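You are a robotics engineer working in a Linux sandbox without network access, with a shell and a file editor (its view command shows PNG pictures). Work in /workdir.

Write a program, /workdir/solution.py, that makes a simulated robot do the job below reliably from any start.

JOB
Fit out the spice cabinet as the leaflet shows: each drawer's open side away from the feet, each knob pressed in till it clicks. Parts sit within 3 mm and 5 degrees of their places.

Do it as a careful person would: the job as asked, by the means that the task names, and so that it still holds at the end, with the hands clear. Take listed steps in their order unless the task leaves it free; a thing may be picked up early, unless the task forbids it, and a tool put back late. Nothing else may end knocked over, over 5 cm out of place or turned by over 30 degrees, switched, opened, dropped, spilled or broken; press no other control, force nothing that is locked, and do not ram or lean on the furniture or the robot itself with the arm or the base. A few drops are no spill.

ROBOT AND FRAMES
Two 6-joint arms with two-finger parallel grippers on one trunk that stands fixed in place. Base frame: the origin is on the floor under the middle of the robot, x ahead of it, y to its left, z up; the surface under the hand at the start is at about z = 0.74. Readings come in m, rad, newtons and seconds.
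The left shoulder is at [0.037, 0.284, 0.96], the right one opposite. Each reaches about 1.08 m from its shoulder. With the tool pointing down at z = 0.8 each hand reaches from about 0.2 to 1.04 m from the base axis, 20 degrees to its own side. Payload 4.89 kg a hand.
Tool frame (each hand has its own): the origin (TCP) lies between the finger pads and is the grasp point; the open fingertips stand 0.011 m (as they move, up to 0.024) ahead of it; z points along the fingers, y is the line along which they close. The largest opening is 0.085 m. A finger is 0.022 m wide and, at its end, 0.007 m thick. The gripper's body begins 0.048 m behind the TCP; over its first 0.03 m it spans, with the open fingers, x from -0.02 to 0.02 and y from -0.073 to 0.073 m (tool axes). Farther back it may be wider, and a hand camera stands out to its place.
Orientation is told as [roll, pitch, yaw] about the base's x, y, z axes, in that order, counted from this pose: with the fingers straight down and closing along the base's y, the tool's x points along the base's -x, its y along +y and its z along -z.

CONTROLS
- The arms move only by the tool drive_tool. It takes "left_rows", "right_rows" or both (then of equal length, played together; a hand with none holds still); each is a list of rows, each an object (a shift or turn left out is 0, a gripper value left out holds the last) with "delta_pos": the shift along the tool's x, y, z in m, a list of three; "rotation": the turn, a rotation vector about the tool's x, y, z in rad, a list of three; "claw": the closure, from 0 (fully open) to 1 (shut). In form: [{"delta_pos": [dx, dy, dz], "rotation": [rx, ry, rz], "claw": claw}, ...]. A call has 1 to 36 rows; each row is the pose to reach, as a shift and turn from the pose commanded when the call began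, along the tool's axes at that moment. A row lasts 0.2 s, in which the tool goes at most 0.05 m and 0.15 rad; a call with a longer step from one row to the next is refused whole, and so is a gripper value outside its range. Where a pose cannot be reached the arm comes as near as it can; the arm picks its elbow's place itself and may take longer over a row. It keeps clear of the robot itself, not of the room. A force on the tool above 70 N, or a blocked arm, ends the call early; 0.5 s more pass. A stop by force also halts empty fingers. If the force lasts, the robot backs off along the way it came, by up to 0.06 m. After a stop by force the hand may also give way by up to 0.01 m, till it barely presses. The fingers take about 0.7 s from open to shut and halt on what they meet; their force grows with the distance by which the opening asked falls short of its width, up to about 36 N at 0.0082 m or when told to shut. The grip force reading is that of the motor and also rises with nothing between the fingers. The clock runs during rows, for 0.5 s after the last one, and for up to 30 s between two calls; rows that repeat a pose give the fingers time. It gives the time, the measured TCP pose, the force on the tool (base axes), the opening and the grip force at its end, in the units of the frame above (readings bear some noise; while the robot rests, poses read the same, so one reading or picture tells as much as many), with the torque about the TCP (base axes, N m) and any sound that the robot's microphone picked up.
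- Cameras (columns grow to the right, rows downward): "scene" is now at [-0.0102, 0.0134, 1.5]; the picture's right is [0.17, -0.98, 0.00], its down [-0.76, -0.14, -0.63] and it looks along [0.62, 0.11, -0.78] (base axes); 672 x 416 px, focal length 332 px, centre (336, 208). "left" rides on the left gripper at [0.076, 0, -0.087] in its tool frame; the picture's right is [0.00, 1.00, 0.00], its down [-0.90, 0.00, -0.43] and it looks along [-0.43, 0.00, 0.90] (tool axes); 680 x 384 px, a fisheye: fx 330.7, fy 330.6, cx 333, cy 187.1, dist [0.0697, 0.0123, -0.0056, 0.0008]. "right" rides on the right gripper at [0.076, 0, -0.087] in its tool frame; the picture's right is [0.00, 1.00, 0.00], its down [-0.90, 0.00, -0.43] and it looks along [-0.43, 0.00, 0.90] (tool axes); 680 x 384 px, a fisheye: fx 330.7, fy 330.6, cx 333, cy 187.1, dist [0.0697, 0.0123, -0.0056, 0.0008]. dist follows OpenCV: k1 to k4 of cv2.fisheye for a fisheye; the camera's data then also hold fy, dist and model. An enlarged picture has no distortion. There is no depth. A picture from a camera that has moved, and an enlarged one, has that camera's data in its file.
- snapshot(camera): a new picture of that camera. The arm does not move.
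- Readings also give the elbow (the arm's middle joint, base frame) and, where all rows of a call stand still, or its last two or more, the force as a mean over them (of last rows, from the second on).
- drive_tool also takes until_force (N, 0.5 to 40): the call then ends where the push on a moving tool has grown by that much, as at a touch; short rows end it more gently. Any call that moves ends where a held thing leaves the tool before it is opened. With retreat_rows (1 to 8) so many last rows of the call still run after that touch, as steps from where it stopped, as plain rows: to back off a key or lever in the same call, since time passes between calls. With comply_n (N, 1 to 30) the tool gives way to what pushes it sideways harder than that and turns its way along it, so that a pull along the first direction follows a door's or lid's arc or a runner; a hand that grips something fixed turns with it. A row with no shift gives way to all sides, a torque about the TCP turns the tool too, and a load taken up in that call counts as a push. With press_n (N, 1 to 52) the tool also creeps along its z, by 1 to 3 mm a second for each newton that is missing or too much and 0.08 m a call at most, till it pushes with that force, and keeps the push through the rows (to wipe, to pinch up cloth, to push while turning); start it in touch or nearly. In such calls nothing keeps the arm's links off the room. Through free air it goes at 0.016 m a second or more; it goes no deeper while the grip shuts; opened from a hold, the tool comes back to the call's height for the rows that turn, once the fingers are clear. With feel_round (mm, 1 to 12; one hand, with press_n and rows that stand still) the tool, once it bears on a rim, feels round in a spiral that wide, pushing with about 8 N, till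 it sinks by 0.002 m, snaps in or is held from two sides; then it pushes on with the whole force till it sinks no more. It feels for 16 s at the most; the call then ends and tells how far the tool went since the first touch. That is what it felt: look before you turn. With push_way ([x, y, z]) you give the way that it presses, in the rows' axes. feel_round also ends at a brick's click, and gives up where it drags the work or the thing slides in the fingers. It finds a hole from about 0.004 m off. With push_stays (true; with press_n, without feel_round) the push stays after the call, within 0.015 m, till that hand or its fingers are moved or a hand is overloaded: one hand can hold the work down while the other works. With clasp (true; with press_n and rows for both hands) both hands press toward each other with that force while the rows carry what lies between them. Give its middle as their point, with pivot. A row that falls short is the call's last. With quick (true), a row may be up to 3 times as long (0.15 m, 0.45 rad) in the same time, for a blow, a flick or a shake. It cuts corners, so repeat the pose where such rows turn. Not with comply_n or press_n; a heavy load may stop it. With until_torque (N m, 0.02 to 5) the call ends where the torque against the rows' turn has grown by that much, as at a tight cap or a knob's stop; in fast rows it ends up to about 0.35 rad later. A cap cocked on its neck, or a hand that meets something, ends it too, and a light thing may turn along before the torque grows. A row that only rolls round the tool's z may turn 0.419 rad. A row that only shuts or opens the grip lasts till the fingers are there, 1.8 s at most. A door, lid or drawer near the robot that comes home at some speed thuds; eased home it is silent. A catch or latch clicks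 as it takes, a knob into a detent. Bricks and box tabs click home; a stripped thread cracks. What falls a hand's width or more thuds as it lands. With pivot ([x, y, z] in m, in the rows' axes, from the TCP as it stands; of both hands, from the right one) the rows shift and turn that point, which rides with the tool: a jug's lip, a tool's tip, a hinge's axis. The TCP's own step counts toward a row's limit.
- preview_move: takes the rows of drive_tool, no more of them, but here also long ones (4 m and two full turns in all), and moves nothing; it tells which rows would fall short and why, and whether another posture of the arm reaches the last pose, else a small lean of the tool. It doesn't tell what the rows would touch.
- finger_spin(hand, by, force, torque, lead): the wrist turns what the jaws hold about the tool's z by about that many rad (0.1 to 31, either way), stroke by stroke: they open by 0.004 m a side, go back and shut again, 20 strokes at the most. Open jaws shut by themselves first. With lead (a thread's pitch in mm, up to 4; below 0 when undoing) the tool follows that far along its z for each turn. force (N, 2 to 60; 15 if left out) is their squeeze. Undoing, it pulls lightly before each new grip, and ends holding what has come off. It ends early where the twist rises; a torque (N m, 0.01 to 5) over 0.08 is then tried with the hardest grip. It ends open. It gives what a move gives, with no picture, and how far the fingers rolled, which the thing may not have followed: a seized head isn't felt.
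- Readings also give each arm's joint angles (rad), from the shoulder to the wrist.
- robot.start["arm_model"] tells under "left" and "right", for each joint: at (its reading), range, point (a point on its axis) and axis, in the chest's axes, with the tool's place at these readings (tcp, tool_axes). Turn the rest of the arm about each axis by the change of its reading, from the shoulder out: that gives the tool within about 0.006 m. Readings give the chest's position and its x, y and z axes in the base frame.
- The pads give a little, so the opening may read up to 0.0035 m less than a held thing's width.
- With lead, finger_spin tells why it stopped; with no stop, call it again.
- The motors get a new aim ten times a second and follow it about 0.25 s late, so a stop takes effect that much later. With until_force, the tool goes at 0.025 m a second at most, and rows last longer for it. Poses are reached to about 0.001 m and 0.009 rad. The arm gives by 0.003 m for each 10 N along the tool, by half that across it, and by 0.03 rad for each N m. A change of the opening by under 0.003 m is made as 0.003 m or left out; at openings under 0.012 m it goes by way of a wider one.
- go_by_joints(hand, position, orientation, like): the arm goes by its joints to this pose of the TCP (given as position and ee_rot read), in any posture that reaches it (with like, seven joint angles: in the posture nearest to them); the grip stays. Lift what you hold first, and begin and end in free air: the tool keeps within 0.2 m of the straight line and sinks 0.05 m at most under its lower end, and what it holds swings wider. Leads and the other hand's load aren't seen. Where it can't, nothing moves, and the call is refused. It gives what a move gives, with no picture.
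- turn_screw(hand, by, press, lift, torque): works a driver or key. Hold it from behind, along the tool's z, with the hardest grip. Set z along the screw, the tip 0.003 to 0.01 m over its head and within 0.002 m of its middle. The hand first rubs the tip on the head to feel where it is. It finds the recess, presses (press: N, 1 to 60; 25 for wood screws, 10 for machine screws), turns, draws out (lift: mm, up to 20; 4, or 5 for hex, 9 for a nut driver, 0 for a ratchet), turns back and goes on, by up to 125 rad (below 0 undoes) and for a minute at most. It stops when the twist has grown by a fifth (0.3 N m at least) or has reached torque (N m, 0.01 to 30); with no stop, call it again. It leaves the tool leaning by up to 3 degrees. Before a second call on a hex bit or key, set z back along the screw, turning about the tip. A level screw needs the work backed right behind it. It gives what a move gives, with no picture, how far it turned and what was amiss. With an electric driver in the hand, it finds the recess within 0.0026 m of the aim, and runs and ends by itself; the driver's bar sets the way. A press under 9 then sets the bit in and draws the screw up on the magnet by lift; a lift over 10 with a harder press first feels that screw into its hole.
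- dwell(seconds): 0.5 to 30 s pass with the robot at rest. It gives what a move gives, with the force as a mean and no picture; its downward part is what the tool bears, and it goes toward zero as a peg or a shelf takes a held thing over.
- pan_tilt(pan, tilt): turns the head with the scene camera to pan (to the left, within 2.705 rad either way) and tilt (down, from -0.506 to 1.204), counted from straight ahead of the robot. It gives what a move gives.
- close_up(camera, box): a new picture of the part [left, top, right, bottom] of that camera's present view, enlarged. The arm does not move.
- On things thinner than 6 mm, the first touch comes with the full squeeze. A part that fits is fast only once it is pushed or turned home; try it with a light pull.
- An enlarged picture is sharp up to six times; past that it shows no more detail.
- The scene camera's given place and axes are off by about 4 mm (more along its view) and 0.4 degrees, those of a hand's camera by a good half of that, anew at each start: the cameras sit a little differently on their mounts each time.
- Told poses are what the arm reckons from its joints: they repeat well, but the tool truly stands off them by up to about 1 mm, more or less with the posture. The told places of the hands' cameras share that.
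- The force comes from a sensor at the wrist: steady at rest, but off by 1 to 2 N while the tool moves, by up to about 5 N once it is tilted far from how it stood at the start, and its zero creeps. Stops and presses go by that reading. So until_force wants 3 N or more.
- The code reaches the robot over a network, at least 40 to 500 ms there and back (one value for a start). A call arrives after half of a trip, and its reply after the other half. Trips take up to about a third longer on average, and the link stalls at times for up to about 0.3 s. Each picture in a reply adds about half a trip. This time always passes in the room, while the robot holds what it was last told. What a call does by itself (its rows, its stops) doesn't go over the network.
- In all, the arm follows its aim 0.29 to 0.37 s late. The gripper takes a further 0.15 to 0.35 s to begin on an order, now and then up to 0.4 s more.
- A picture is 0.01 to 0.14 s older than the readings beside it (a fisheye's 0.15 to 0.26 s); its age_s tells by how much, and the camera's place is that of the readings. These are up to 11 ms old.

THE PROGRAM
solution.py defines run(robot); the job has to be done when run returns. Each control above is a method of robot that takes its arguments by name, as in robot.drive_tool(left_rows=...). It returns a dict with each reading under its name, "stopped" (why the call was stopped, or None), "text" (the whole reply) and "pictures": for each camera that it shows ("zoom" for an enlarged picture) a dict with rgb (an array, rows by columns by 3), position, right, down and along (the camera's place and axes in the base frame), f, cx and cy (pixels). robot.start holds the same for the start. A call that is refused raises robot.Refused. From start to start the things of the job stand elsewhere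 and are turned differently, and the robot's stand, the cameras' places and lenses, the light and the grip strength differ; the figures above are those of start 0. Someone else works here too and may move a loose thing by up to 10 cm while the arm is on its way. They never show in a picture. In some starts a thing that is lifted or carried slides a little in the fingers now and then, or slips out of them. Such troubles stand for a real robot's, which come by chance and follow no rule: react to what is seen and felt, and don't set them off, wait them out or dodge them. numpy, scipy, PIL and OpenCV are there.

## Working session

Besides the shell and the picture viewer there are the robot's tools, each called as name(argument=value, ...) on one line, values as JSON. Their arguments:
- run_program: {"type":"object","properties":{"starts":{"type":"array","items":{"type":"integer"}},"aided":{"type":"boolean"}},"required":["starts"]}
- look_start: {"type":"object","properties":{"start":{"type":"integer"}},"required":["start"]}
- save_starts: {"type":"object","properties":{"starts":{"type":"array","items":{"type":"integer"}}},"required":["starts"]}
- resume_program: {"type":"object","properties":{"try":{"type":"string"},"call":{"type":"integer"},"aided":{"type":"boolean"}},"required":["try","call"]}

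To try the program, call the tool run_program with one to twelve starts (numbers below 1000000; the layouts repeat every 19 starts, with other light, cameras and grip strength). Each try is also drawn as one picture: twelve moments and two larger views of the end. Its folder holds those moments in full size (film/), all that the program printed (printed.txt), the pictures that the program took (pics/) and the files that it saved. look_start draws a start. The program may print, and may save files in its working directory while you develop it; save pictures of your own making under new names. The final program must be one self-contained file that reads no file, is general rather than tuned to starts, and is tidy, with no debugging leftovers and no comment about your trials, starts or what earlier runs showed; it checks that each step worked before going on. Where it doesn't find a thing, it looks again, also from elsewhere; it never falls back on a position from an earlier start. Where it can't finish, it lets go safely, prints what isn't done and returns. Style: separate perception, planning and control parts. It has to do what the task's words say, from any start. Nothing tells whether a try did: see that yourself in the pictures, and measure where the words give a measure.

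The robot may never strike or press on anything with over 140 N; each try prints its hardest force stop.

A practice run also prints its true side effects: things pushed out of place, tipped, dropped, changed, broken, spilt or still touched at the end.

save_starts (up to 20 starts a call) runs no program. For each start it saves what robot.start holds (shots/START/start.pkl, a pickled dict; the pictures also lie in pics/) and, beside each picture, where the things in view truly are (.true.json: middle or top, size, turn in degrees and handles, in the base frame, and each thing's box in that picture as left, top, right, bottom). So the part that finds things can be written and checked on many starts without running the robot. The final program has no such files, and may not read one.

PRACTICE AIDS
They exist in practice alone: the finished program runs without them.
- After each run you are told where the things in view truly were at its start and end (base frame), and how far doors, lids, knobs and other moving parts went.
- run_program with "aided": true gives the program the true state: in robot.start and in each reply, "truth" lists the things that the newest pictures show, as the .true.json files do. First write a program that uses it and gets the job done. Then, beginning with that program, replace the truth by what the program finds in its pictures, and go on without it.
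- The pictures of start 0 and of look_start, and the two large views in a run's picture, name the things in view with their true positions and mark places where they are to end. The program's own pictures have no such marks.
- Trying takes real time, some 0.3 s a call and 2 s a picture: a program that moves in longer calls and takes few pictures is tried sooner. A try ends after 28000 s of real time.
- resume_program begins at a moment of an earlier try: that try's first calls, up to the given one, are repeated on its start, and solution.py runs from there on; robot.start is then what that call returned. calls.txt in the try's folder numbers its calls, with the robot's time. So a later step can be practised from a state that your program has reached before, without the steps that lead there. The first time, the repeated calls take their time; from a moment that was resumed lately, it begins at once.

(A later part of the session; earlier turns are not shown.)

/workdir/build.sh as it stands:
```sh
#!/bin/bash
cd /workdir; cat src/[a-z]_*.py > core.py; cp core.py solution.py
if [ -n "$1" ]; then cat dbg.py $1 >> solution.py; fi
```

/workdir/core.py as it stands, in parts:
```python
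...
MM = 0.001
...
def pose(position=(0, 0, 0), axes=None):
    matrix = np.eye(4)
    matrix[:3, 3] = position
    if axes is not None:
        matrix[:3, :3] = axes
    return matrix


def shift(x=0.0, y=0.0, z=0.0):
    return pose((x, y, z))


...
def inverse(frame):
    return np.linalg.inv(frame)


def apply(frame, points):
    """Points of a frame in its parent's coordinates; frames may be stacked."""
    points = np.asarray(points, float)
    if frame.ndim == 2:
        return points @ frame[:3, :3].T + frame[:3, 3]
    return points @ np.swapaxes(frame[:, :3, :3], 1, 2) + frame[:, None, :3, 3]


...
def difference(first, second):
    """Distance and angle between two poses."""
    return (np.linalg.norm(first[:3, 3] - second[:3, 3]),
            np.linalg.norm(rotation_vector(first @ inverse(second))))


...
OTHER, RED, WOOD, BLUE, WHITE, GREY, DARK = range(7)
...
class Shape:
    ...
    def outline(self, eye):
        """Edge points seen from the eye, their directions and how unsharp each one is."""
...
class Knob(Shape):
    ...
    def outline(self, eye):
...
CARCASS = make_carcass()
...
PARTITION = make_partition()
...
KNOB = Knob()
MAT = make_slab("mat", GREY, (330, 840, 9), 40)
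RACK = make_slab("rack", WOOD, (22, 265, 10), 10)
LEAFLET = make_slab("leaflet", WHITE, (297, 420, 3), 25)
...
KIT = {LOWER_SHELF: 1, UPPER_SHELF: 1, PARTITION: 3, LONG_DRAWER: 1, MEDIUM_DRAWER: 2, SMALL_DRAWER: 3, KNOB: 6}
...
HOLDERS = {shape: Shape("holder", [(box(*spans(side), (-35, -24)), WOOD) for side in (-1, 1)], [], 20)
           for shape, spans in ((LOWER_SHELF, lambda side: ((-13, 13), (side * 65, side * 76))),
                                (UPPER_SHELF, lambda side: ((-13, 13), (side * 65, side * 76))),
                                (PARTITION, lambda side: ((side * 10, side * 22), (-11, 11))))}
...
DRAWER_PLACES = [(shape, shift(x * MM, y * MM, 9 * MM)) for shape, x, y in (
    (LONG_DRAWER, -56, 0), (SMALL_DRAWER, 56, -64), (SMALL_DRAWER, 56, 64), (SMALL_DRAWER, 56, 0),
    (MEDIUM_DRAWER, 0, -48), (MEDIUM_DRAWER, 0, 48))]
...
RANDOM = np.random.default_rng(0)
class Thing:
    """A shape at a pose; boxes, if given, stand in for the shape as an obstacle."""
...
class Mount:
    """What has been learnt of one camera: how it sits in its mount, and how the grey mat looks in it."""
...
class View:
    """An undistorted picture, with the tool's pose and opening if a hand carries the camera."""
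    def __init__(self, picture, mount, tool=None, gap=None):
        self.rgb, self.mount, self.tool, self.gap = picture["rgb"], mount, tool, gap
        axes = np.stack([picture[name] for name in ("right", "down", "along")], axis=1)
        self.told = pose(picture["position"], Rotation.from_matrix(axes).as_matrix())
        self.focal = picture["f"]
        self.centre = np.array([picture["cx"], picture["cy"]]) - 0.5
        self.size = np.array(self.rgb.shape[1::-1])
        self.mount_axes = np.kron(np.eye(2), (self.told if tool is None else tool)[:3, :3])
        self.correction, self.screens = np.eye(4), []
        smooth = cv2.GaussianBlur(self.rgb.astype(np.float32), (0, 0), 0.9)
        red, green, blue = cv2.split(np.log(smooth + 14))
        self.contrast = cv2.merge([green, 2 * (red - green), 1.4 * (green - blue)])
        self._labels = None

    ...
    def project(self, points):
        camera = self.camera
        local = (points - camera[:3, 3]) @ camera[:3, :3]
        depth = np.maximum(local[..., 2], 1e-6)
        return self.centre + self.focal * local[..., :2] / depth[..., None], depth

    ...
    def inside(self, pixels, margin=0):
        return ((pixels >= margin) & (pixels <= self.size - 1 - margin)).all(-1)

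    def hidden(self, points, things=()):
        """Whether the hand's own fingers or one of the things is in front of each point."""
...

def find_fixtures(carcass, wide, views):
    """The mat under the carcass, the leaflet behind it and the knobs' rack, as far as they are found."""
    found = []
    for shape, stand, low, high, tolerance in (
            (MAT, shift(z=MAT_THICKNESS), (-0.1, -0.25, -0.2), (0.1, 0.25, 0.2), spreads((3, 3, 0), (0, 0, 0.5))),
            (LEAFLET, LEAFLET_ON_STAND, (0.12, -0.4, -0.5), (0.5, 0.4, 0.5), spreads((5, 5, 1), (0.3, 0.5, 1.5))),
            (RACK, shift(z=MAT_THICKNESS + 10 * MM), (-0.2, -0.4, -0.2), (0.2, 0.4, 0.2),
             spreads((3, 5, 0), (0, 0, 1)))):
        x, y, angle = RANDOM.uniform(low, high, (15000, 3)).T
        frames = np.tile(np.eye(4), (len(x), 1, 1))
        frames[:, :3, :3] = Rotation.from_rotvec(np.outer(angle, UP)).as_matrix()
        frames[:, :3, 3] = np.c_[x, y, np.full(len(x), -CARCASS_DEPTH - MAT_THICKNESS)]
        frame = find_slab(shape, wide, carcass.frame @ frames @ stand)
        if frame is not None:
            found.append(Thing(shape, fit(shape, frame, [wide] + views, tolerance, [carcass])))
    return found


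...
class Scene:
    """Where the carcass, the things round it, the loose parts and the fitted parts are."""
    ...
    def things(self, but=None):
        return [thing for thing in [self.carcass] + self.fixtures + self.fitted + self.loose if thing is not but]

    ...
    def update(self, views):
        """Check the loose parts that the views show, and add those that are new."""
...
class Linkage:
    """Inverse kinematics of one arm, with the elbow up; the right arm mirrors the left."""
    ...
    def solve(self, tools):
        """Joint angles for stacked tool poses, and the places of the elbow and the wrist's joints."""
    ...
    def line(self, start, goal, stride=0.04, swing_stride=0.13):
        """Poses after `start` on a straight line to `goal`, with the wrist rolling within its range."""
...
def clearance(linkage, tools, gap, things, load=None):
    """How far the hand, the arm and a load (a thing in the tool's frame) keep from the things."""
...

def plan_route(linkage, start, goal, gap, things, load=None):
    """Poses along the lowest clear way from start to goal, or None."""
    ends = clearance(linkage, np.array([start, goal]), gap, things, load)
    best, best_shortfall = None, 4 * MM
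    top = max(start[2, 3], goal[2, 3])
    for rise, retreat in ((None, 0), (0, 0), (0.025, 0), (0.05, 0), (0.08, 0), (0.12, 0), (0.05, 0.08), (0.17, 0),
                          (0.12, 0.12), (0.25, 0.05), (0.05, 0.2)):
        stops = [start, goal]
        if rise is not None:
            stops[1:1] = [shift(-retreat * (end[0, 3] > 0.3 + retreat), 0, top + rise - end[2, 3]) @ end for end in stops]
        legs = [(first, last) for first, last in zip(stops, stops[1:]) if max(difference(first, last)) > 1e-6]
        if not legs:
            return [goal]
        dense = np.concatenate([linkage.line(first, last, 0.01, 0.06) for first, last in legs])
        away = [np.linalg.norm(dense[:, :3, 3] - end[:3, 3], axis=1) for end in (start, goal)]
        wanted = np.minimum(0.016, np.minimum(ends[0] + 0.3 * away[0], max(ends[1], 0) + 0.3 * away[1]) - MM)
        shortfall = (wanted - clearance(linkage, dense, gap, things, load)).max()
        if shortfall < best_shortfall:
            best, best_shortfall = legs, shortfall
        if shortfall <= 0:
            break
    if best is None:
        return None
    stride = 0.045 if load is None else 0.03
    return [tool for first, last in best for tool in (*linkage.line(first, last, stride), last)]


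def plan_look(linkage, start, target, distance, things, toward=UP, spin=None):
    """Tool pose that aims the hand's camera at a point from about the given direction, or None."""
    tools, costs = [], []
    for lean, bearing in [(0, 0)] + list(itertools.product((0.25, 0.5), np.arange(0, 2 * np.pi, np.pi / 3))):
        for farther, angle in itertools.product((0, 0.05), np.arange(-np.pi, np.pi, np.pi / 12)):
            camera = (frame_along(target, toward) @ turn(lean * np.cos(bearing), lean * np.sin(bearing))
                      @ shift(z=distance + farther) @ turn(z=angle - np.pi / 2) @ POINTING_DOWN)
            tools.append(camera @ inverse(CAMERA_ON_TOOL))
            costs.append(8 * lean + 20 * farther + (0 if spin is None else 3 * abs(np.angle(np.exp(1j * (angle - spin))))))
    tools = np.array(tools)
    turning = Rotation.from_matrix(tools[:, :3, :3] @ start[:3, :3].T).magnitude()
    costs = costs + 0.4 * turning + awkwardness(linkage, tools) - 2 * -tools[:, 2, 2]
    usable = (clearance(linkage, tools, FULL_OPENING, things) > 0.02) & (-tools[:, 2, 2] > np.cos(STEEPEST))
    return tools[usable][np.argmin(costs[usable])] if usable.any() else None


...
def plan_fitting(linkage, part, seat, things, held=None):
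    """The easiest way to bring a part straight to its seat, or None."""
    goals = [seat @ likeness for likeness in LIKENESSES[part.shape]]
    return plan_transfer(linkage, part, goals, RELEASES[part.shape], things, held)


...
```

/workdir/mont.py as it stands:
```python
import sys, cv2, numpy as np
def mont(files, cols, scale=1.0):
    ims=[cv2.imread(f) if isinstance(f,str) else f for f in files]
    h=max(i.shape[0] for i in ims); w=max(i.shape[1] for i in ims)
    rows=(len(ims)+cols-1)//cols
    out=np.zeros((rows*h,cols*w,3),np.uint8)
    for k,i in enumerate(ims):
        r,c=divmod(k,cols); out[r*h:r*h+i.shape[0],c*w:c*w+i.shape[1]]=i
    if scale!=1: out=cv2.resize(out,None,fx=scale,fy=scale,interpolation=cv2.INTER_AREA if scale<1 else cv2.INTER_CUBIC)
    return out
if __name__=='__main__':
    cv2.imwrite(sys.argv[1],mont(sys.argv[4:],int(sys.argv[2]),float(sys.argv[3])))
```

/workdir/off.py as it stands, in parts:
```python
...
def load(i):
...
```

```bash
cd /workdir && head -c 9000 runs/012_start1/trace.txt; ls runs/012_start1 | head -30; du -sh runs/012_start1
```

```text
[53]  update 50s gone [] new ['long drawer [391.0,367.0,788.0] tilt1.4 b0.95 ~long spice d e[-0.0,-0.9,1.4] tilt0 dyaw0.5', 'medium drawer [496.0,384.0,788.0] tilt0.4 b0.92 ~medium spice e[0.6,-0.3,0.7] tilt0 dyaw-179.9', 'medium drawer [532.0,275.0,789.0] tilt0.1 b0.92 ~medium spice e[0.7,-1.1,1.8] tilt0 dyaw179.8', 'small drawer [626.0,374.0,788.0] tilt0.4 b0.93 ~small spice  e[1.0,-0.9,1.2] tilt0 dyaw0.0', 'small drawer [626.0,467.0,788.0] tilt0.4 b0.92 ~small spice  e[1.2,-0.9,0.7] tilt0 dyaw0.1', 'small drawer [701.0,44.0,794.0] tilt17.3 b0.87 ~small spice  e[3.3,-7.7,8.9] tilt14 dyaw1.1', 'three-groove shelf [636.0,-176.0,785.0] tilt0.8 b0.93 ~three-groove e[1.2,-1.5,0.6] tilt0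 dyaw-0.0', 'one-groove shelf [576.0,-169.0,785.0] tilt0.5 b0.78 ~one-groove s e[1.3,5.7,0.9] tilt0 dyaw-0.0', 'partition [496.0,-106.0,784.0] tilt0.3 b0.90 ~partition e[1.2,-0.6,0.3] tilt0 dyaw-0.3', 'partition [496.0,-246.0,785.0] tilt0.3 b0.92 ~partition e[1.2,-0.7,1.0] tilt0 dyaw179.4', 'partition [496.0,-176.0,785.0] tilt0.8 b0.91 ~partition e[1.2,-0.8,0.8] tilt0 dyaw-0.4', 'knob [412.0,-238.0,767.0] tilt9.9 b1.00 ~peg knob e[2.4,-0.0,-0.2] tilt0 dyaw-168.1', 'knob [373.0,-158.0,761.0] tilt94.0 b0.93 ~peg knob e[0.7,-0.6,0.5] tilt93 dyaw20.5', 'knob [385.0,156.0,762.0] tilt92.7 b0.95 ~peg knob e[1.2,-0.3,2.1] tilt93 dyaw20.3', 'knob [367.0,5.0,760.0] tilt90.7 b0.92 ~peg knob e[0.5,-0.1,0.3] tilt93 dyaw20.5', 'knob [364.0,-212.0,757.0] tilt11.1 b0.77 ~peg knob e[-3.4,-9.8,-2.6] tilt93 dyaw-8.8', 'knob [462.0,-359.0,752.0] tilt87.0 b0.90']
[53] bearings [530.5,99.4,825.5] ['[-0.4,0.1,0.1]', '[0.4,-0.1,-0.1]'] ['mat', 'leaflet', 'rack', 'holder', 'holder', 'holder', 'holder', 'holder']
[53] FILL one-groove shelf [502.5,99.5,790.5] cpu56
[57]  update 9s gone ['knob [369.0,4.0,758.0] tilt90.2 b0.28 ~peg knob e[2.5,-0.9,-2.4] tilt93 dyaw23.5', 'knob [364.0,-209.0,754.0] tilt17.5 b0.63 ~peg knob e[-2.9,-6.6,-6.1] tilt93 dyaw-8.4', 'knob [461.0,-360.0,749.0] tilt82.0 b0.75'] new ['knob [353.0,-211.0,751.0] tilt71.4 b0.74 ~peg knob e[-14.1,-9.3,-9.0] tilt93 dyaw-26.9', 'knob [365.0,2.0,766.0] tilt137.2 b0.80 ~peg knob e[-2.5,-2.8,6.0] tilt93 dyaw-113.2', 'knob [454.0,-364.0,754.0] tilt118.7 b0.78']
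[57]  refine True one-groove shelf [576.0,-176.0,784.0] tilt0.4 b0.94 ~one-groove s e[1.1,-0.8,-0.2] tilt0 dyaw-0.1
[57]  take right c0.0 w10 pick0(cam+0.0) place0 rel0.0
[62]    taken gap10.1 refit [-0.0,0.2,0.4][0.6,0.0,0.1] off [-0.3,0.0,0.1][0.0,-0.1,0.0]
[65]    align right [-0.3,0.3,-0.1][-0.0,0.0,-0.1] sup1.00 n 85
[65]    align scene [-0.4,-0.1,0.0][0.0,-0.0,0.0] sup0.98 n 191
[65]    in_hand [0.1,0.7,-0.3][-0.5,-0.9,0.2] one-groove shelf [503.0,100.0,872.0] tilt1.3 b0.94 ~one-groove s e[1.0,-0.2,0.2] tilt1 dyaw-0.4 ['0.89', '0.95']
[75]    feel True 8 ..-1>0.2,-0.2,-0.1 ..-1>0.5,-0.1,1.2 ..-1>1.0,-0.3,2.1 ..-1>0.6,-0.2,0.3 ..-1>0.2,-0.1,0.4 ..-1>0.1,-0.1,0.5
[76]    glide f10 left [-0.3,-0.4,2.9] F [1.5 0.2 6.5]
[80]    ! drive_tool stopped in row 7 (right hand): the force on the tool changed by as much as was asked; the commanded pose now l [] []
[80]    glide f12 left [0.6,-0.0,11.3] F [0.  0.3 0.9]
[81]    pressed -0.7
[83]    inspect one-groove shelf [502.0,99.0,791.0] tilt0.0 b1.00 ~one-groove s e[0.2,-1.3,0.8] tilt0 dyaw-0.0 [-0.2,-0.8,0.3][-0.0,-0.0,0.1]
[83]  filled True
[83] FILL three-groove shelf [558.5,99.4,790.5] cpu67
[87]  update 19s gone ['knob [453.0,-364.0,754.0] tilt117.2 b0.69'] new ['partition [805.0,-124.0,783.0] tilt31.2 b0.92', 'knob [448.0,-364.0,754.0] tilt158.7 b0.81']
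[87]  refine True three-groove shelf [636.0,-176.0,784.0] tilt0.5 b0.93 ~three-groove e[1.1,-0.9,0.2] tilt0 dyaw-0.1
[87]  take right c0.0 w10 pick1(cam+0.0) place0 rel0.0
[93]    taken gap10.1 refit [0.1,0.4,0.4][0.4,0.0,0.2] off [0.0,0.0,-0.6][0.0,-0.3,0.0]
[96]    align right [-0.2,-0.0,-0.0][0.0,-0.0,0.0] sup0.98 n 64
[96]    align scene [-0.7,-0.1,-0.0][0.0,-0.0,-0.0] sup0.97 n 139
[96]    in_hand [0.2,0.3,0.9][-0.1,-0.4,0.3] three-groove shelf [559.0,100.0,871.0] tilt0.6 b0.96 ~three-groove e[0.4,-0.3,0.6] tilt1 dyaw-0.6 ['0.94', '0.96']
[105]    feel True 8 ..-1>0.1,0.0,0.2 ..-1>0.0,0.2,0.1 ..-1>0.1,0.2,-0.0 ..-1>-0.0,0.2,-0.3 ..-1>-0.1,0.2,-0.3 ..-1>0.0,-0.0,-0.3
[106]    glide f10 left [-0.1,-0.3,2.7] F [-1.1 -0.5  5.1]
[110]    ! drive_tool stopped in row 7 (right hand): the force on the tool changed by as much as was asked; the commanded pose now l [] []
[110]    glide f12 left [0.7,-0.0,11.6] F [0.  0.4 1. ]
[111]    pressed -0.4
[113]    inspect three-groove shelf [559.0,99.0,791.0] tilt0.0 b1.00 ~three-groove e[0.5,-1.3,1.0] tilt0 dyaw0.1 [0.1,-0.7,0.6][-0.0,0.0,0.2]
[113]  filled True
[113] FILL partition [530.5,99.4,790.5] cpu87
[117]  update 3s gone ['knob [372.0,-157.0,759.0] tilt96.4 b0.78 ~peg knob e[0.3,-0.3,-0.5] tilt93 dyaw18.2', 'knob [355.0,-208.0,748.0] tilt69.8 b0.48 ~peg knob e[-11.9,-5.6,-11.7] tilt93 dyaw-30.1', 'knob [453.0,-364.0,754.0] tilt157.7 b0.45'] new ['knob [353.0,-205.0,750.0] tilt39.4 b0.82 ~peg knob e[-14.0,-3.4,-9.7] tilt93 dyaw-25.6', 'knob [462.0,-359.0,751.0] tilt83.1 b0.94', 'knob [363.0,-160.0,758.0] tilt46.0 b0.88 ~peg knob e[-8.6,-3.0,-2.1] tilt93 dyaw-18.8']
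[117]  refine True partition [495.0,-246.0,785.0] tilt1.1 b0.97 ~partition e[0.3,-1.0,1.4] tilt0 dyaw-180.0
[117]  take right c0.0 w6 pick1(cam-0.0) place0 rel0.0
[123]    taken gap6.1 refit [-0.1,0.5,0.3][0.0,0.0,-0.1] off [0.2,0.0,0.5][-0.0,0.0,-0.0]
[127]    align right [-0.1,-0.1,-0.3][-0.0,-0.0,0.0] sup1.00 n 158
[127]    align scene [-0.7,-0.0,0.0][0.0,-0.0,-0.0] sup0.96 n 235
[127]    in_hand [0.7,-0.6,-0.0][0.1,-0.2,0.0] partition [529.0,99.0,873.0] tilt0.1 b0.95 ~partition e[-0.5,-0.9,1.8] tilt1 dyaw179.8 ['0.96', '0.93']
[136]    feel True 8 ..-1>-0.3,-0.1,1.5 ..-1>0.1,-0.2,0.4 ..-1>0.0,-0.1,0.1 ..-1>0.0,-0.2,0.2 ..-1>0.1,-0.1,0.1 ..-1>0.0,-0.1,0.1
[137]    ! drive_tool stopped in row 17 (right hand): the force on the tool changed by as much as was asked; the commanded pose now  [] []
[137]    glide f10 left [-1.1,-0.3,4.3] F [-0.7  0.2  0.5]
[141]    ! drive_tool stopped in row 7 (right hand): the force on the tool changed by as much as was asked; the commanded pose now l [] []
[141]    glide f12 left [0.1,0.8,11.4] F [0.2 0.  1.3]
[142]    pressed -0.6
[144]    inspect partition [530.0,99.0,790.0] tilt0.0 b1.00 ~partition e[0.2,-0.7,0.5] tilt0 dyaw-0.2 [-0.3,-0.1,0.0][0.0,-0.0,-0.1]
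[144]  filled True
[144] FILL partition [586.4,67.3,790.5] cpu92
[148]  update 3s gone ['knob [358.0,-210.0,750.0] tilt38.8 b0.61 ~peg knob e[-9.2,-7.6,-10.0] tilt93 dyaw-26.5', 'knob [365.0,-163.0,755.0] tilt45.7 b0.72 ~peg knob e[-6.9,-6.5,-4.8] tilt93 dyaw-20.4'] new ['knob [369.0,-157.0,756.0] tilt95.5 b0.88 ~peg knob e[-2.8,-0.1,-3.7] tilt93 dyaw18.5', 'knob [355.0,-205.0,749.0] tilt74.9 b0.81 ~peg knob e[-11.5,-2.8,-11.1] tilt93 dyaw-145.1']
[148]  refine True partition [495.0,-176.0,785.0] tilt1.3 b0.93 ~partition e[0.5,-1.0,0.8] tilt0 dyaw1.1
[148]  take right c0.0 w6 pick1(cam-0.0) place0 rel0.0
[154]    taken gap6.1 refit [-0.3,0.4,0.3][0.1,-0.1,-0.9] off [0.1,0.0,0.4][0.0,0.2,0.0]
[157]    align right [-0.1,0.2,-0.0][0.0,-0.0,-0.1] sup1.00 n 83
[157]    align scene [-0.2,-0.1,-0.0][-0.0,-0.0,-0.1] sup0.93 n 171
[157]    in_hand [0.3,-0.7,-0.5][0.2,-0.2,-0.0] partition [585.0,67.0,873.0] tilt0.1 b0.87 ~partition e[-0.6,-0.2,1.2] tilt2 dyaw-0.1 ['0.97', '0.78']
[167]    feel True 8 ..-1>0.0,0.6,0.3 ..-1>0.0,0.3,0.1 ..-1>0.1,0.2,0.2 ..-1>-0.1,0.3,0.2 ..-1>-0.1,0.2,-0.0 ..-1>-0.3,0.1,0.1
[168]    ! drive_tool stopped in row 17 (right hand): the force on the tool changed by as much as was asked; the commanded pose now  [] []
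[168]    glide f10 left [-1.3,0.5,4.4] F [-4.7 -0.4  1.5]
[172]    ! drive_tool stopped in row 7 (right hand): the force on the tool changed by as much as was asked; the commanded pose now l [] []
[172]    glide f12 left [-0.2,0.5,11.5] F [0.  0.  1.3]
[173]    pressed -0.5
[175]    inspect partition [587.0,67.0,791.0] tilt0.0 b1.00 ~partition e[2.3,-0.6,0.6] tilt0 dyaw0.0 [0.9,0.1,0.1][-0.0,0.0,0.1]
[175]  filled True
[175] FILL partition [586.5,131.3,790.5] cpu96
[179]  update 1s gone ['knob [370.0,1.0,758.0] tilt137.9 b0.41 ~peg knob e[2.6,-3.8,-1.6] tilt93 dyaw-102.9'] new []
[179]  refine True partition [495.0,-106.0,785.0] tilt0.9 b0.97 ~partition e[0.4,-0.7,0.9] tilt0 dyaw-0.3
[179]  take right c0.0 w6 pick1(cam-0.0) place0 rel0.0
[186]    taken gap6.1 refit [-0.3,0.2,0.2][0.1,-0.3,0.3] off [0.0,0.0,0.2][0.0,-0.1,0.0]
[189]    align right [0.1,-0.2,-0.1][0.0,-0.0,0.0] sup0.99 n 87
[189]    align scene [-0.2,-0.1,-0.0][-0.0,-0.0,-0.1] sup0.91 n 158
[189]    in_hand [0.5,-0.7,-0.4][0.1,0.2,0.0] partition [587.0,131.0,872.0] tilt0.4 b0.97 ~partition e[-0.8,-0.8,1.5] tilt1 dyaw-0.2 ['0.98', '0.97']
[198]    feel True 8 ..-1>0.2,-0.0,0.1 ..-1>0.2,-0.2,0.0 ..-1>0.3,-0.2,0.1 ..-1>0.4,-0.0,0.0 ..-1>0.3,-0.2,0.0 ..-1>0.3,-0.2,-0.2
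[199]    ! drive_tool stopped in row 17 (right hand): the force on the tool changed by as much as was asked; thcalls.txt
film
film.png
log.pkl
pics
printed.txt
solution.py
state113.pkl
state144.pkl
state175.pkl
state206.pkl
state239.pkl
state270.pkl
state299.pkl
state53.pkl
state83.pkl
trace.txt
70M	runs/012_start1
```

View /workdir/runs/012_start1/film.png

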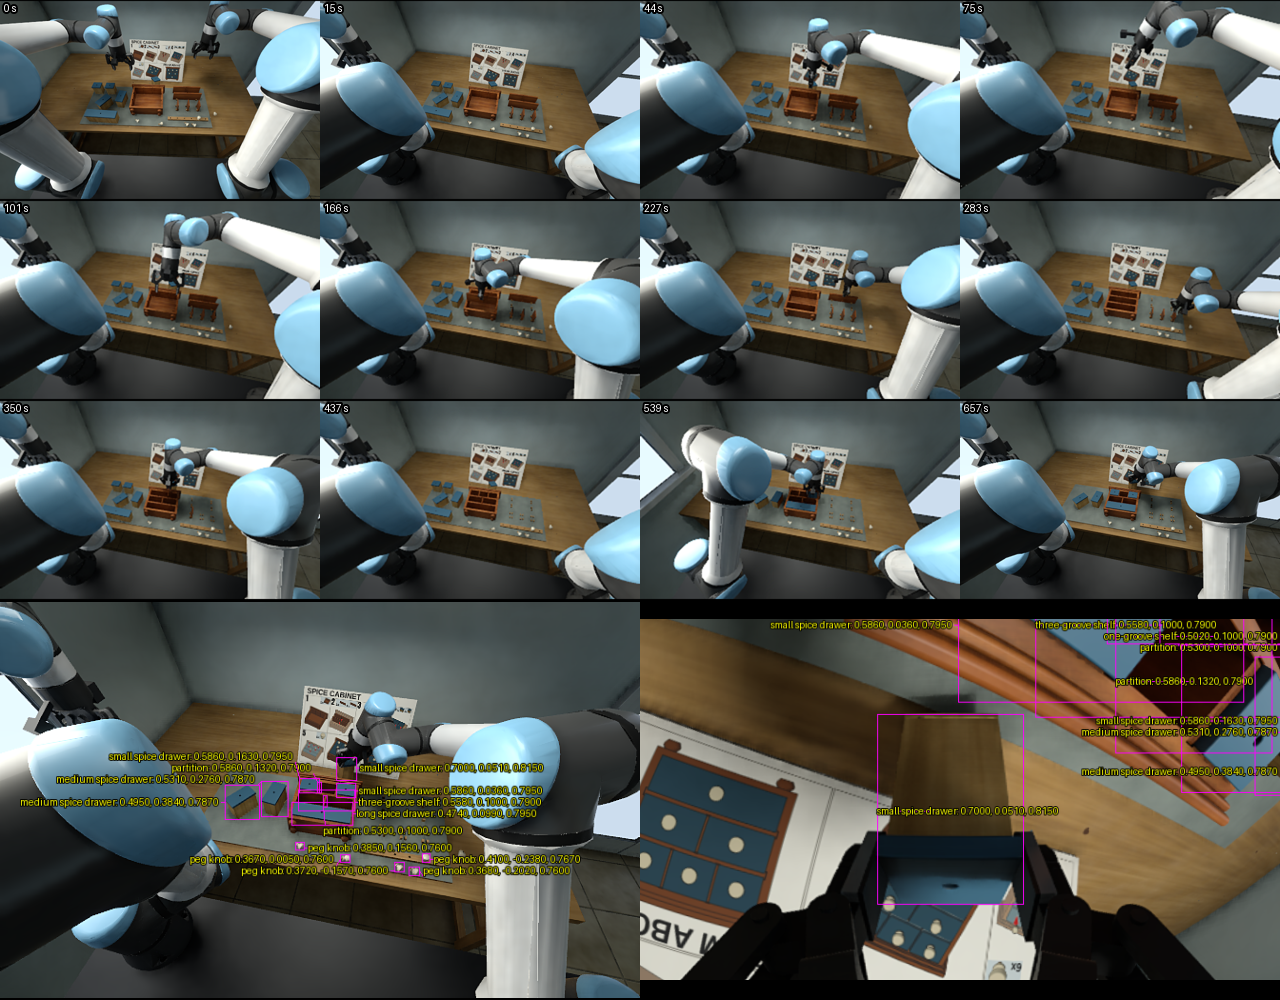

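```bash
cd /workdir && sed -n '/FILL long/,$p' runs/012_start1/trace.txt | grep -v "drive_tool stopped" | cut -c1-330 | head -60; df -h /workdir | tail -1; du -sh runs/012_start1/* | sort -h | tail -4; sed -n 78,84p runs/012_start1/calls.txt | cut -c1-300
```

```text
[206] FILL long drawer [474.5,99.5,834.5] cpu98
[213]  update 0s gone [] new []
[213]  refine True long drawer [392.0,367.0,788.0] tilt0.2 b0.94 ~long spice d e[0.9,-0.7,0.8] tilt0 dyaw0.3 [0.51, -0.02]
[213]  take left c1.0 w51 pick0(cam-0.0) place0 rel8.0
[218]    taken gap50.8 refit [-0.3,0.0,0.0][-0.1,-0.2,0.1] off [0.0,0.0,0.0][0.0,-0.0,0.0]
[221]    align left [-0.0,-0.2,-0.0][0.0,0.0,-0.0] sup0.97 n 29
[221]    align scene [-0.7,0.1,0.0][0.0,-0.0,-0.0] sup0.97 n 165
[221]    in_hand [0.2,0.7,-0.2][0.9,-0.1,-0.2] long drawer [476.0,99.0,877.0] tilt0.6 b0.98 ~long spice d e[0.1,-0.8,0.2] tilt0 dyaw0.0 ['0.98', '0.97']
[231]    feel True 8 ..-1>0.2,-0.1,0.0 ..-1>-0.0,-0.3,-0.1 ..-1>-0.0,-0.2,-0.0 ..-1>-0.1,-0.2,-0.0 ..-1>-0.2,-0.1,-0.0 ..-1>-0.1,-0.2,0.0
[232]    glide f10 left [0.0,0.2,0.2] F [-0.1  0.3 -1. ]
[236]    glide f12 left [0.2,-0.3,11.3] F [-0.1 -0.3  1.2]
[237]    pressed -0.7
[239]    inspect long drawer [475.0,99.0,796.0] tilt0.0 b1.00 ~long spice d e[0.8,-0.1,0.8] tilt0 dyaw0.1 [0.3,-0.6,-0.2][-0.0,0.0,0.2]
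[239]  filled True
[239] FILL small drawer [586.4,35.3,834.5] cpu100
[243]  update 0s gone [] new []
[243]  refine True small drawer [626.0,375.0,788.0] tilt0.2 b0.99 ~small spice  e[0.8,-0.2,0.5] tilt0 dyaw0.5 [0.75, -0.02]
[243]  take left c1.0 w60 pick0(cam+0.0) place0 rel8.0
[248]    taken gap60.9 refit [-0.6,-0.1,0.2][0.1,-0.1,-0.5] off [-0.1,0.0,0.1][0.0,0.3,0.0]
[252]    align left [0.2,-0.5,0.0][0.0,0.0,-0.0] sup1.00 n 56
[252]    align scene [-0.2,-0.0,-0.0][-0.0,0.0,-0.0] sup0.94 n 124
[252]    in_hand [0.1,0.1,-0.0][0.1,0.3,0.2] small drawer [586.0,35.0,876.0] tilt0.5 b0.99 ~small spice  e[0.2,-0.3,0.7] tilt0 dyaw-0.2 ['0.99', '0.99']
[262]    feel True 8 ..-1>0.1,-0.2,-0.1 ..-1>0.2,-0.0,-0.2 ..-1>0.2,0.4,0.1 ..-1>0.2,0.5,-0.3 ..-1>-0.2,0.3,0.0 ..-1>0.0,0.1,-0.2
[263]    glide f10 left [0.2,0.0,0.2] F [ 0.2  0.  -1.1]
[267]    glide f12 left [0.5,-0.4,11.1] F [ 0.8 -0.2  0.4]
[268]    pressed -0.9
[270]    inspect small drawer [586.0,36.0,796.0] tilt0.0 b1.00 ~small spice  e[0.2,0.3,1.2] tilt0 dyaw-0.3 [-0.2,1.0,0.2][-0.0,-0.0,-0.2]
[270]  filled True
[270] FILL small drawer [586.6,163.3,834.5] cpu102
[274]  update 0s gone [] new []
[274]  refine True small drawer [625.0,467.0,788.0] tilt0.1 b1.00 ~small spice  e[0.3,-0.7,0.8] tilt0 dyaw-0.1 [0.78, -0.01]
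[274]  take left c1.0 w60 pick0(cam+0.0) place0 rel8.0
[279]    taken gap60.9 refit [0.0,0.3,0.2][0.1,-0.0,0.0] off [0.2,0.0,0.5][0.0,-0.2,0.0]
[282]    align left [0.3,-0.6,-0.0][-0.0,0.0,0.0] sup1.00 n 48
[282]    align scene [-0.3,-0.2,-0.1][-0.0,-0.0,0.2] sup0.98 n 104
[282]    in_hand [0.2,-0.1,-0.6][0.2,0.3,0.0] small drawer [587.0,163.0,876.0] tilt0.5 b0.97 ~small spice  e[0.3,-1.1,0.1] tilt0 dyaw-0.2 ['0.98', '0.95']
[291]    feel True 8 ..-1>0.1,0.0,0.2 ..-1>0.2,-0.0,0.0 ..-1>-0.4,-0.1,1.3 ..-1>-0.3,-0.1,0.1 ..-1>-0.2,0.0,0.1 ..-1>-0.2,-0.1,-0.0
[292]    glide f10 left [0.1,-0.2,0.3] F [ 0.1 -0.3 -0.4]
[296]    glide f12 left [0.2,0.0,11.5] F [ 0.5 -0.3  0.7]
[297]    pressed -0.5
[299]    inspect small drawer [586.0,163.0,796.0] tilt0.0 b1.00 ~small spice  e[0.1,0.1,1.1] tilt0 dyaw-0.1 [-0.5,-0.2,0.1][0.0,-0.0,-0.0]
[299]  filled True
[299] FILL small drawer [586.5,99.3,834.5] cpu104
[306]  update 77s gone [] new ['three-groove shelf [781.0,40.0,842.0] tilt109.0 b0.71']
[306]  refine True small drawer [700.0,51.0,786.0] tilt13.7 b0.95 ~small spice  e[0.8,-0.7,1.3] tilt14 dyaw-1.0 [0.49, -0.05]
[306]  take right c2.6 w51 pick19(cam-0.3) place30 rel23.0
[311]    taken gap50.8 refit [-0.1,-0.2,-0.5][-0.4,0.1,-0.2] off [0.2,-0.0,0.2][-0.0,-0.0,-0.0]
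[311] MISHAP in insert the right arm has no clear way
[311] Traceback (most recent call last):
  File "solution.py", line 1973, in run
    JOB[0]=Job(SPY[0]); main(JOB[0])
                        ~~~~^^^^^^^^
  File "solution.py", line 1978, in main
    def main(job): job.run()
                   ~~~~~~~^^
  File "solution.py", line 1883, in run
    if not self.fill(shape, carcass.frame @ place, carcass):
           ~~~~~~~~~^^^^^^^^^^^^^^^^^^^^^^^^^^^^^^^^^^^^^^^
  File "solution.py", line 1921, in g
    try: r=f(*a,**k)
/dev/vda        252G  2.2G   79G   3% /
2.4M	runs/012_start1/state83.pkl
2.8M	runs/012_start1/film
6.8M	runs/012_start1/log.pkl
38M	runs/012_start1/pics
78 189.5 s drive_tool
79 191.4 s drive_tool
80 193.7 s drive_tool
81 195.2 s drive_tool
82 197.2 s drive_tool
83 197.4 s close_up
84 200.5 s drive_tool
```

```bash
cd /workdir && python - <<'EOF'
s=open('src/f_planning.py').read()
a=s.index('def plan_route'); b=s.index('def plan_look')
s=s[:a]+'''def detours(start, goal):
    """Lists of stops from start to goal: the straight way first, then ever higher and wider ones."""
    def at(position, end):
        return pose(position, end[:3, :3])

    yield [start, goal]
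    top = max(start[2, 3], goal[2, 3])
    for rise in (0, 0.025, 0.05, 0.08, 0.12, 0.17, 0.25):
        first, last = (shift(z=top + rise - end[2, 3]) @ end for end in (start, goal))
        yield [start, first, last, goal]
        middle = (first[:3, 3] + last[:3, 3]) / 2
        for turning_point in (last[:3, 3], first[:3, 3], middle - (0.07, 0, 0), middle - (0.15, 0, 0)):
            yield [start, first, at(turning_point, start), at(turning_point, goal), last, goal]
    for _ in range(60):
        first, last = (pose(RANDOM.uniform((-0.08, -0.05, 0), (0.03, 0.05, 0.15))) @ end @ shift(z=-RANDOM.uniform(0, 0.05))
                       for end in (start, goal))
        turning_point = (first[:3, 3] + last[:3, 3]) / 2 + RANDOM.uniform((-0.2, -0.2, 0), (0.1, 0.2, 0.15))
        yield [start, first, at(turning_point, start), at(turning_point, goal), last, goal]


def plan_route(linkage, start, goal, gap, things, load=None):
    """Poses along the lowest clear way from start to goal, or None."""
    ends = clearance(linkage, np.array([start, goal]), gap, things, load)
    best, best_shortfall = None, 4 * MM
    for stops in detours(start, goal):
        legs = [(first, last) for first, last in zip(stops, stops[1:]) if max(difference(first, last)) > 1e-6]
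        if not legs:
            return [goal]
        dense = np.concatenate([linkage.line(first, last, 0.01, 0.06) for first, last in legs])
        away = [np.linalg.norm(dense[:, :3, 3] - end[:3, 3], axis=1) for end in (start, goal)]
        wanted = np.minimum(0.016, np.minimum(ends[0] + 0.3 * away[0], max(ends[1], 0) + 0.3 * away[1]) - MM)
        shortfall = (wanted - clearance(linkage, dense, gap, things, load)).max()
        if shortfall < best_shortfall:
            best, best_shortfall = legs, shortfall
        if shortfall <= 0:
            break
    if best is None:
        return None
    stride = 0.045 if load is None else 0.03
    return [tool for first, last in best for tool in linkage.line(first, last, stride)]


'''+s[b:]
open('src/f_planning.py','w').write(s)
EOF
cat > lg.py <<'EOF'
from core import *
import pickle,time,sys
from mont import mont
NAMES={s.name:s for s in list(KIT)+[CARCASS,MAT,RACK,LEAFLET]}; NAMES['holder']=HOLDERS[PARTITION]; NAMES[None]=None
PAL=np.array([(0,0,0),(0,0,200),(0,160,220),(255,80,0),(255,255,255),(120,120,120),(60,0,60)],np.uint8)
def things_of(l): return [Thing(NAMES[n],f,b) for n,f,b in l]
def view_of(d):
    m=Mount(); vars(m).update(d['mount'])
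    v=View(dict(d['pic'],rgb=cv2.imdecode(d['pic']['rgb'],1)),m,d['tool'],d['gap']); v.correction=d['correction']; v.screens=things_of(d['screens']); v.hand=d['hand']; v.n=d['n']
    return v
def scene_of(d):
    S=Scene(d['carcass']); S.fixtures=things_of(d['fixtures']); S.loose=things_of(d['loose']); S.fitted=things_of(d['fitted']); return S
def log(run): return pickle.load(open(f'runs/{run}/log.pkl','rb'))
def entry(run,tag,n):
    e=[e for e in log(run) if e['tag']==tag and e['n']==n][0]
    return [view_of(v) for v in e['views']],things_of(e['things']),scene_of(e['scene']),e
def draw(v,things,img=None,col=(0,255,0)):
    img=v.rgb[:,:,::-1].copy() if img is None else img
    for t in things:
        if not len(t.shape.edges) and t.shape is not KNOB: continue
        p=apply(t.frame,t.shape.outline(apply(inverse(t.frame),v.eye))[0])
        px,d=v.project(p)
        for x,y in px[v.inside(px)&~v.hidden(p)]: img[int(y+.5),int(x+.5)]=col; img[min(int(y+1.5),len(img)-1),int(x+.5)]=col
    return img
def mm(v,n=1): return str(np.round(np.asarray(v)*1000,n).tolist()).replace(' ','')
if __name__=='__main__':
    tiles=[]
    for spec in sys.argv[2:]:
        tag,n=spec.split(':'); V,T,S,e=entry(sys.argv[1],tag,int(n))
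        for v in V:
            im=draw(v,T if T else S.loose+S.fitted); h,w=im.shape[:2]
            tiles.append(cv2.copyMakeBorder(im,0,max(0,680-h),0,max(0,680-w),0)[:680,:680])
    k=min(len(tiles),2 if len(tiles)<=4 else 3 if len(tiles)<=6 else 4)
    cv2.imwrite('tmp/v.png',mont(tiles,k,min(1,1360/680/k)))
EOF
cat > t_route.py <<'EOF'
from lg import *
V,T,S,e=entry('012_start1','refine',306)
st=pickle.load(open('runs/012_start1/state299.pkl','rb'))['start']
L=Linkage('right',st); part=[t for t in S.loose if np.allclose(t.frame,T[0].frame)][0]
seat=S.carcass.frame@DRAWER_PLACES[3][1]
print([(t.shape.name,mm(t.middle,0)) for t in S.loose])
for drop in (0,1):
    if drop: S.loose=[t for t in S.loose if t.shape.colour!=RED]
    t=plan_fitting(L,part,seat,S.things(part)); load=Thing(part.shape,inverse(t.grip))
    a=shift(z=.03)@part.frame@t.grip; b=shift(z=.08)@t.goal@t.grip
    t0=time.time(); r=plan_route(L,a,b,t.width,S.things(part),load)
    print(t.cost,clearance(L,np.array([a,b]),t.width,S.things(part),load),r and len(r),time.time()-t0, np.round(L.solve(np.array([a,b]))[0],2))
EOF
export OMP_NUM_THREADS=1; ./build.sh; python t_route.py
```

```text
[('medium drawer', '[495.0,383.0,788.0]'), ('medium drawer', '[531.0,276.0,786.0]'), ('small drawer', '[700.0,51.0,786.0]'), ('knob', '[411.0,-238.0,767.0]'), ('knob', '[385.0,155.0,761.0]'), ('partition', '[805.0,-124.0,783.0]'), ('knob', '[462.0,-359.0,751.0]'), ('knob', '[373.0,-158.0,760.0]'), ('knob', '[363.0,-205.0,755.0]'), ('three-groove shelf', '[781.0,40.0,842.0]')]
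2.5732406313620624 [0.01352024 0.00518255] 32 0.9803926944732666 [[ 0.42  0.7   1.48  2.48  1.44 -0.03]
 [ 0.41  0.52  1.65  2.4   1.1  -1.1 ]]
1.1456791273586664 [0.02063443 0.00518255] 13 0.06281924247741699 [[ 0.43  1.    0.76  1.54  1.47 -0.08]
 [ 0.6   0.65  1.26  1.92  1.57 -0.97]]
```

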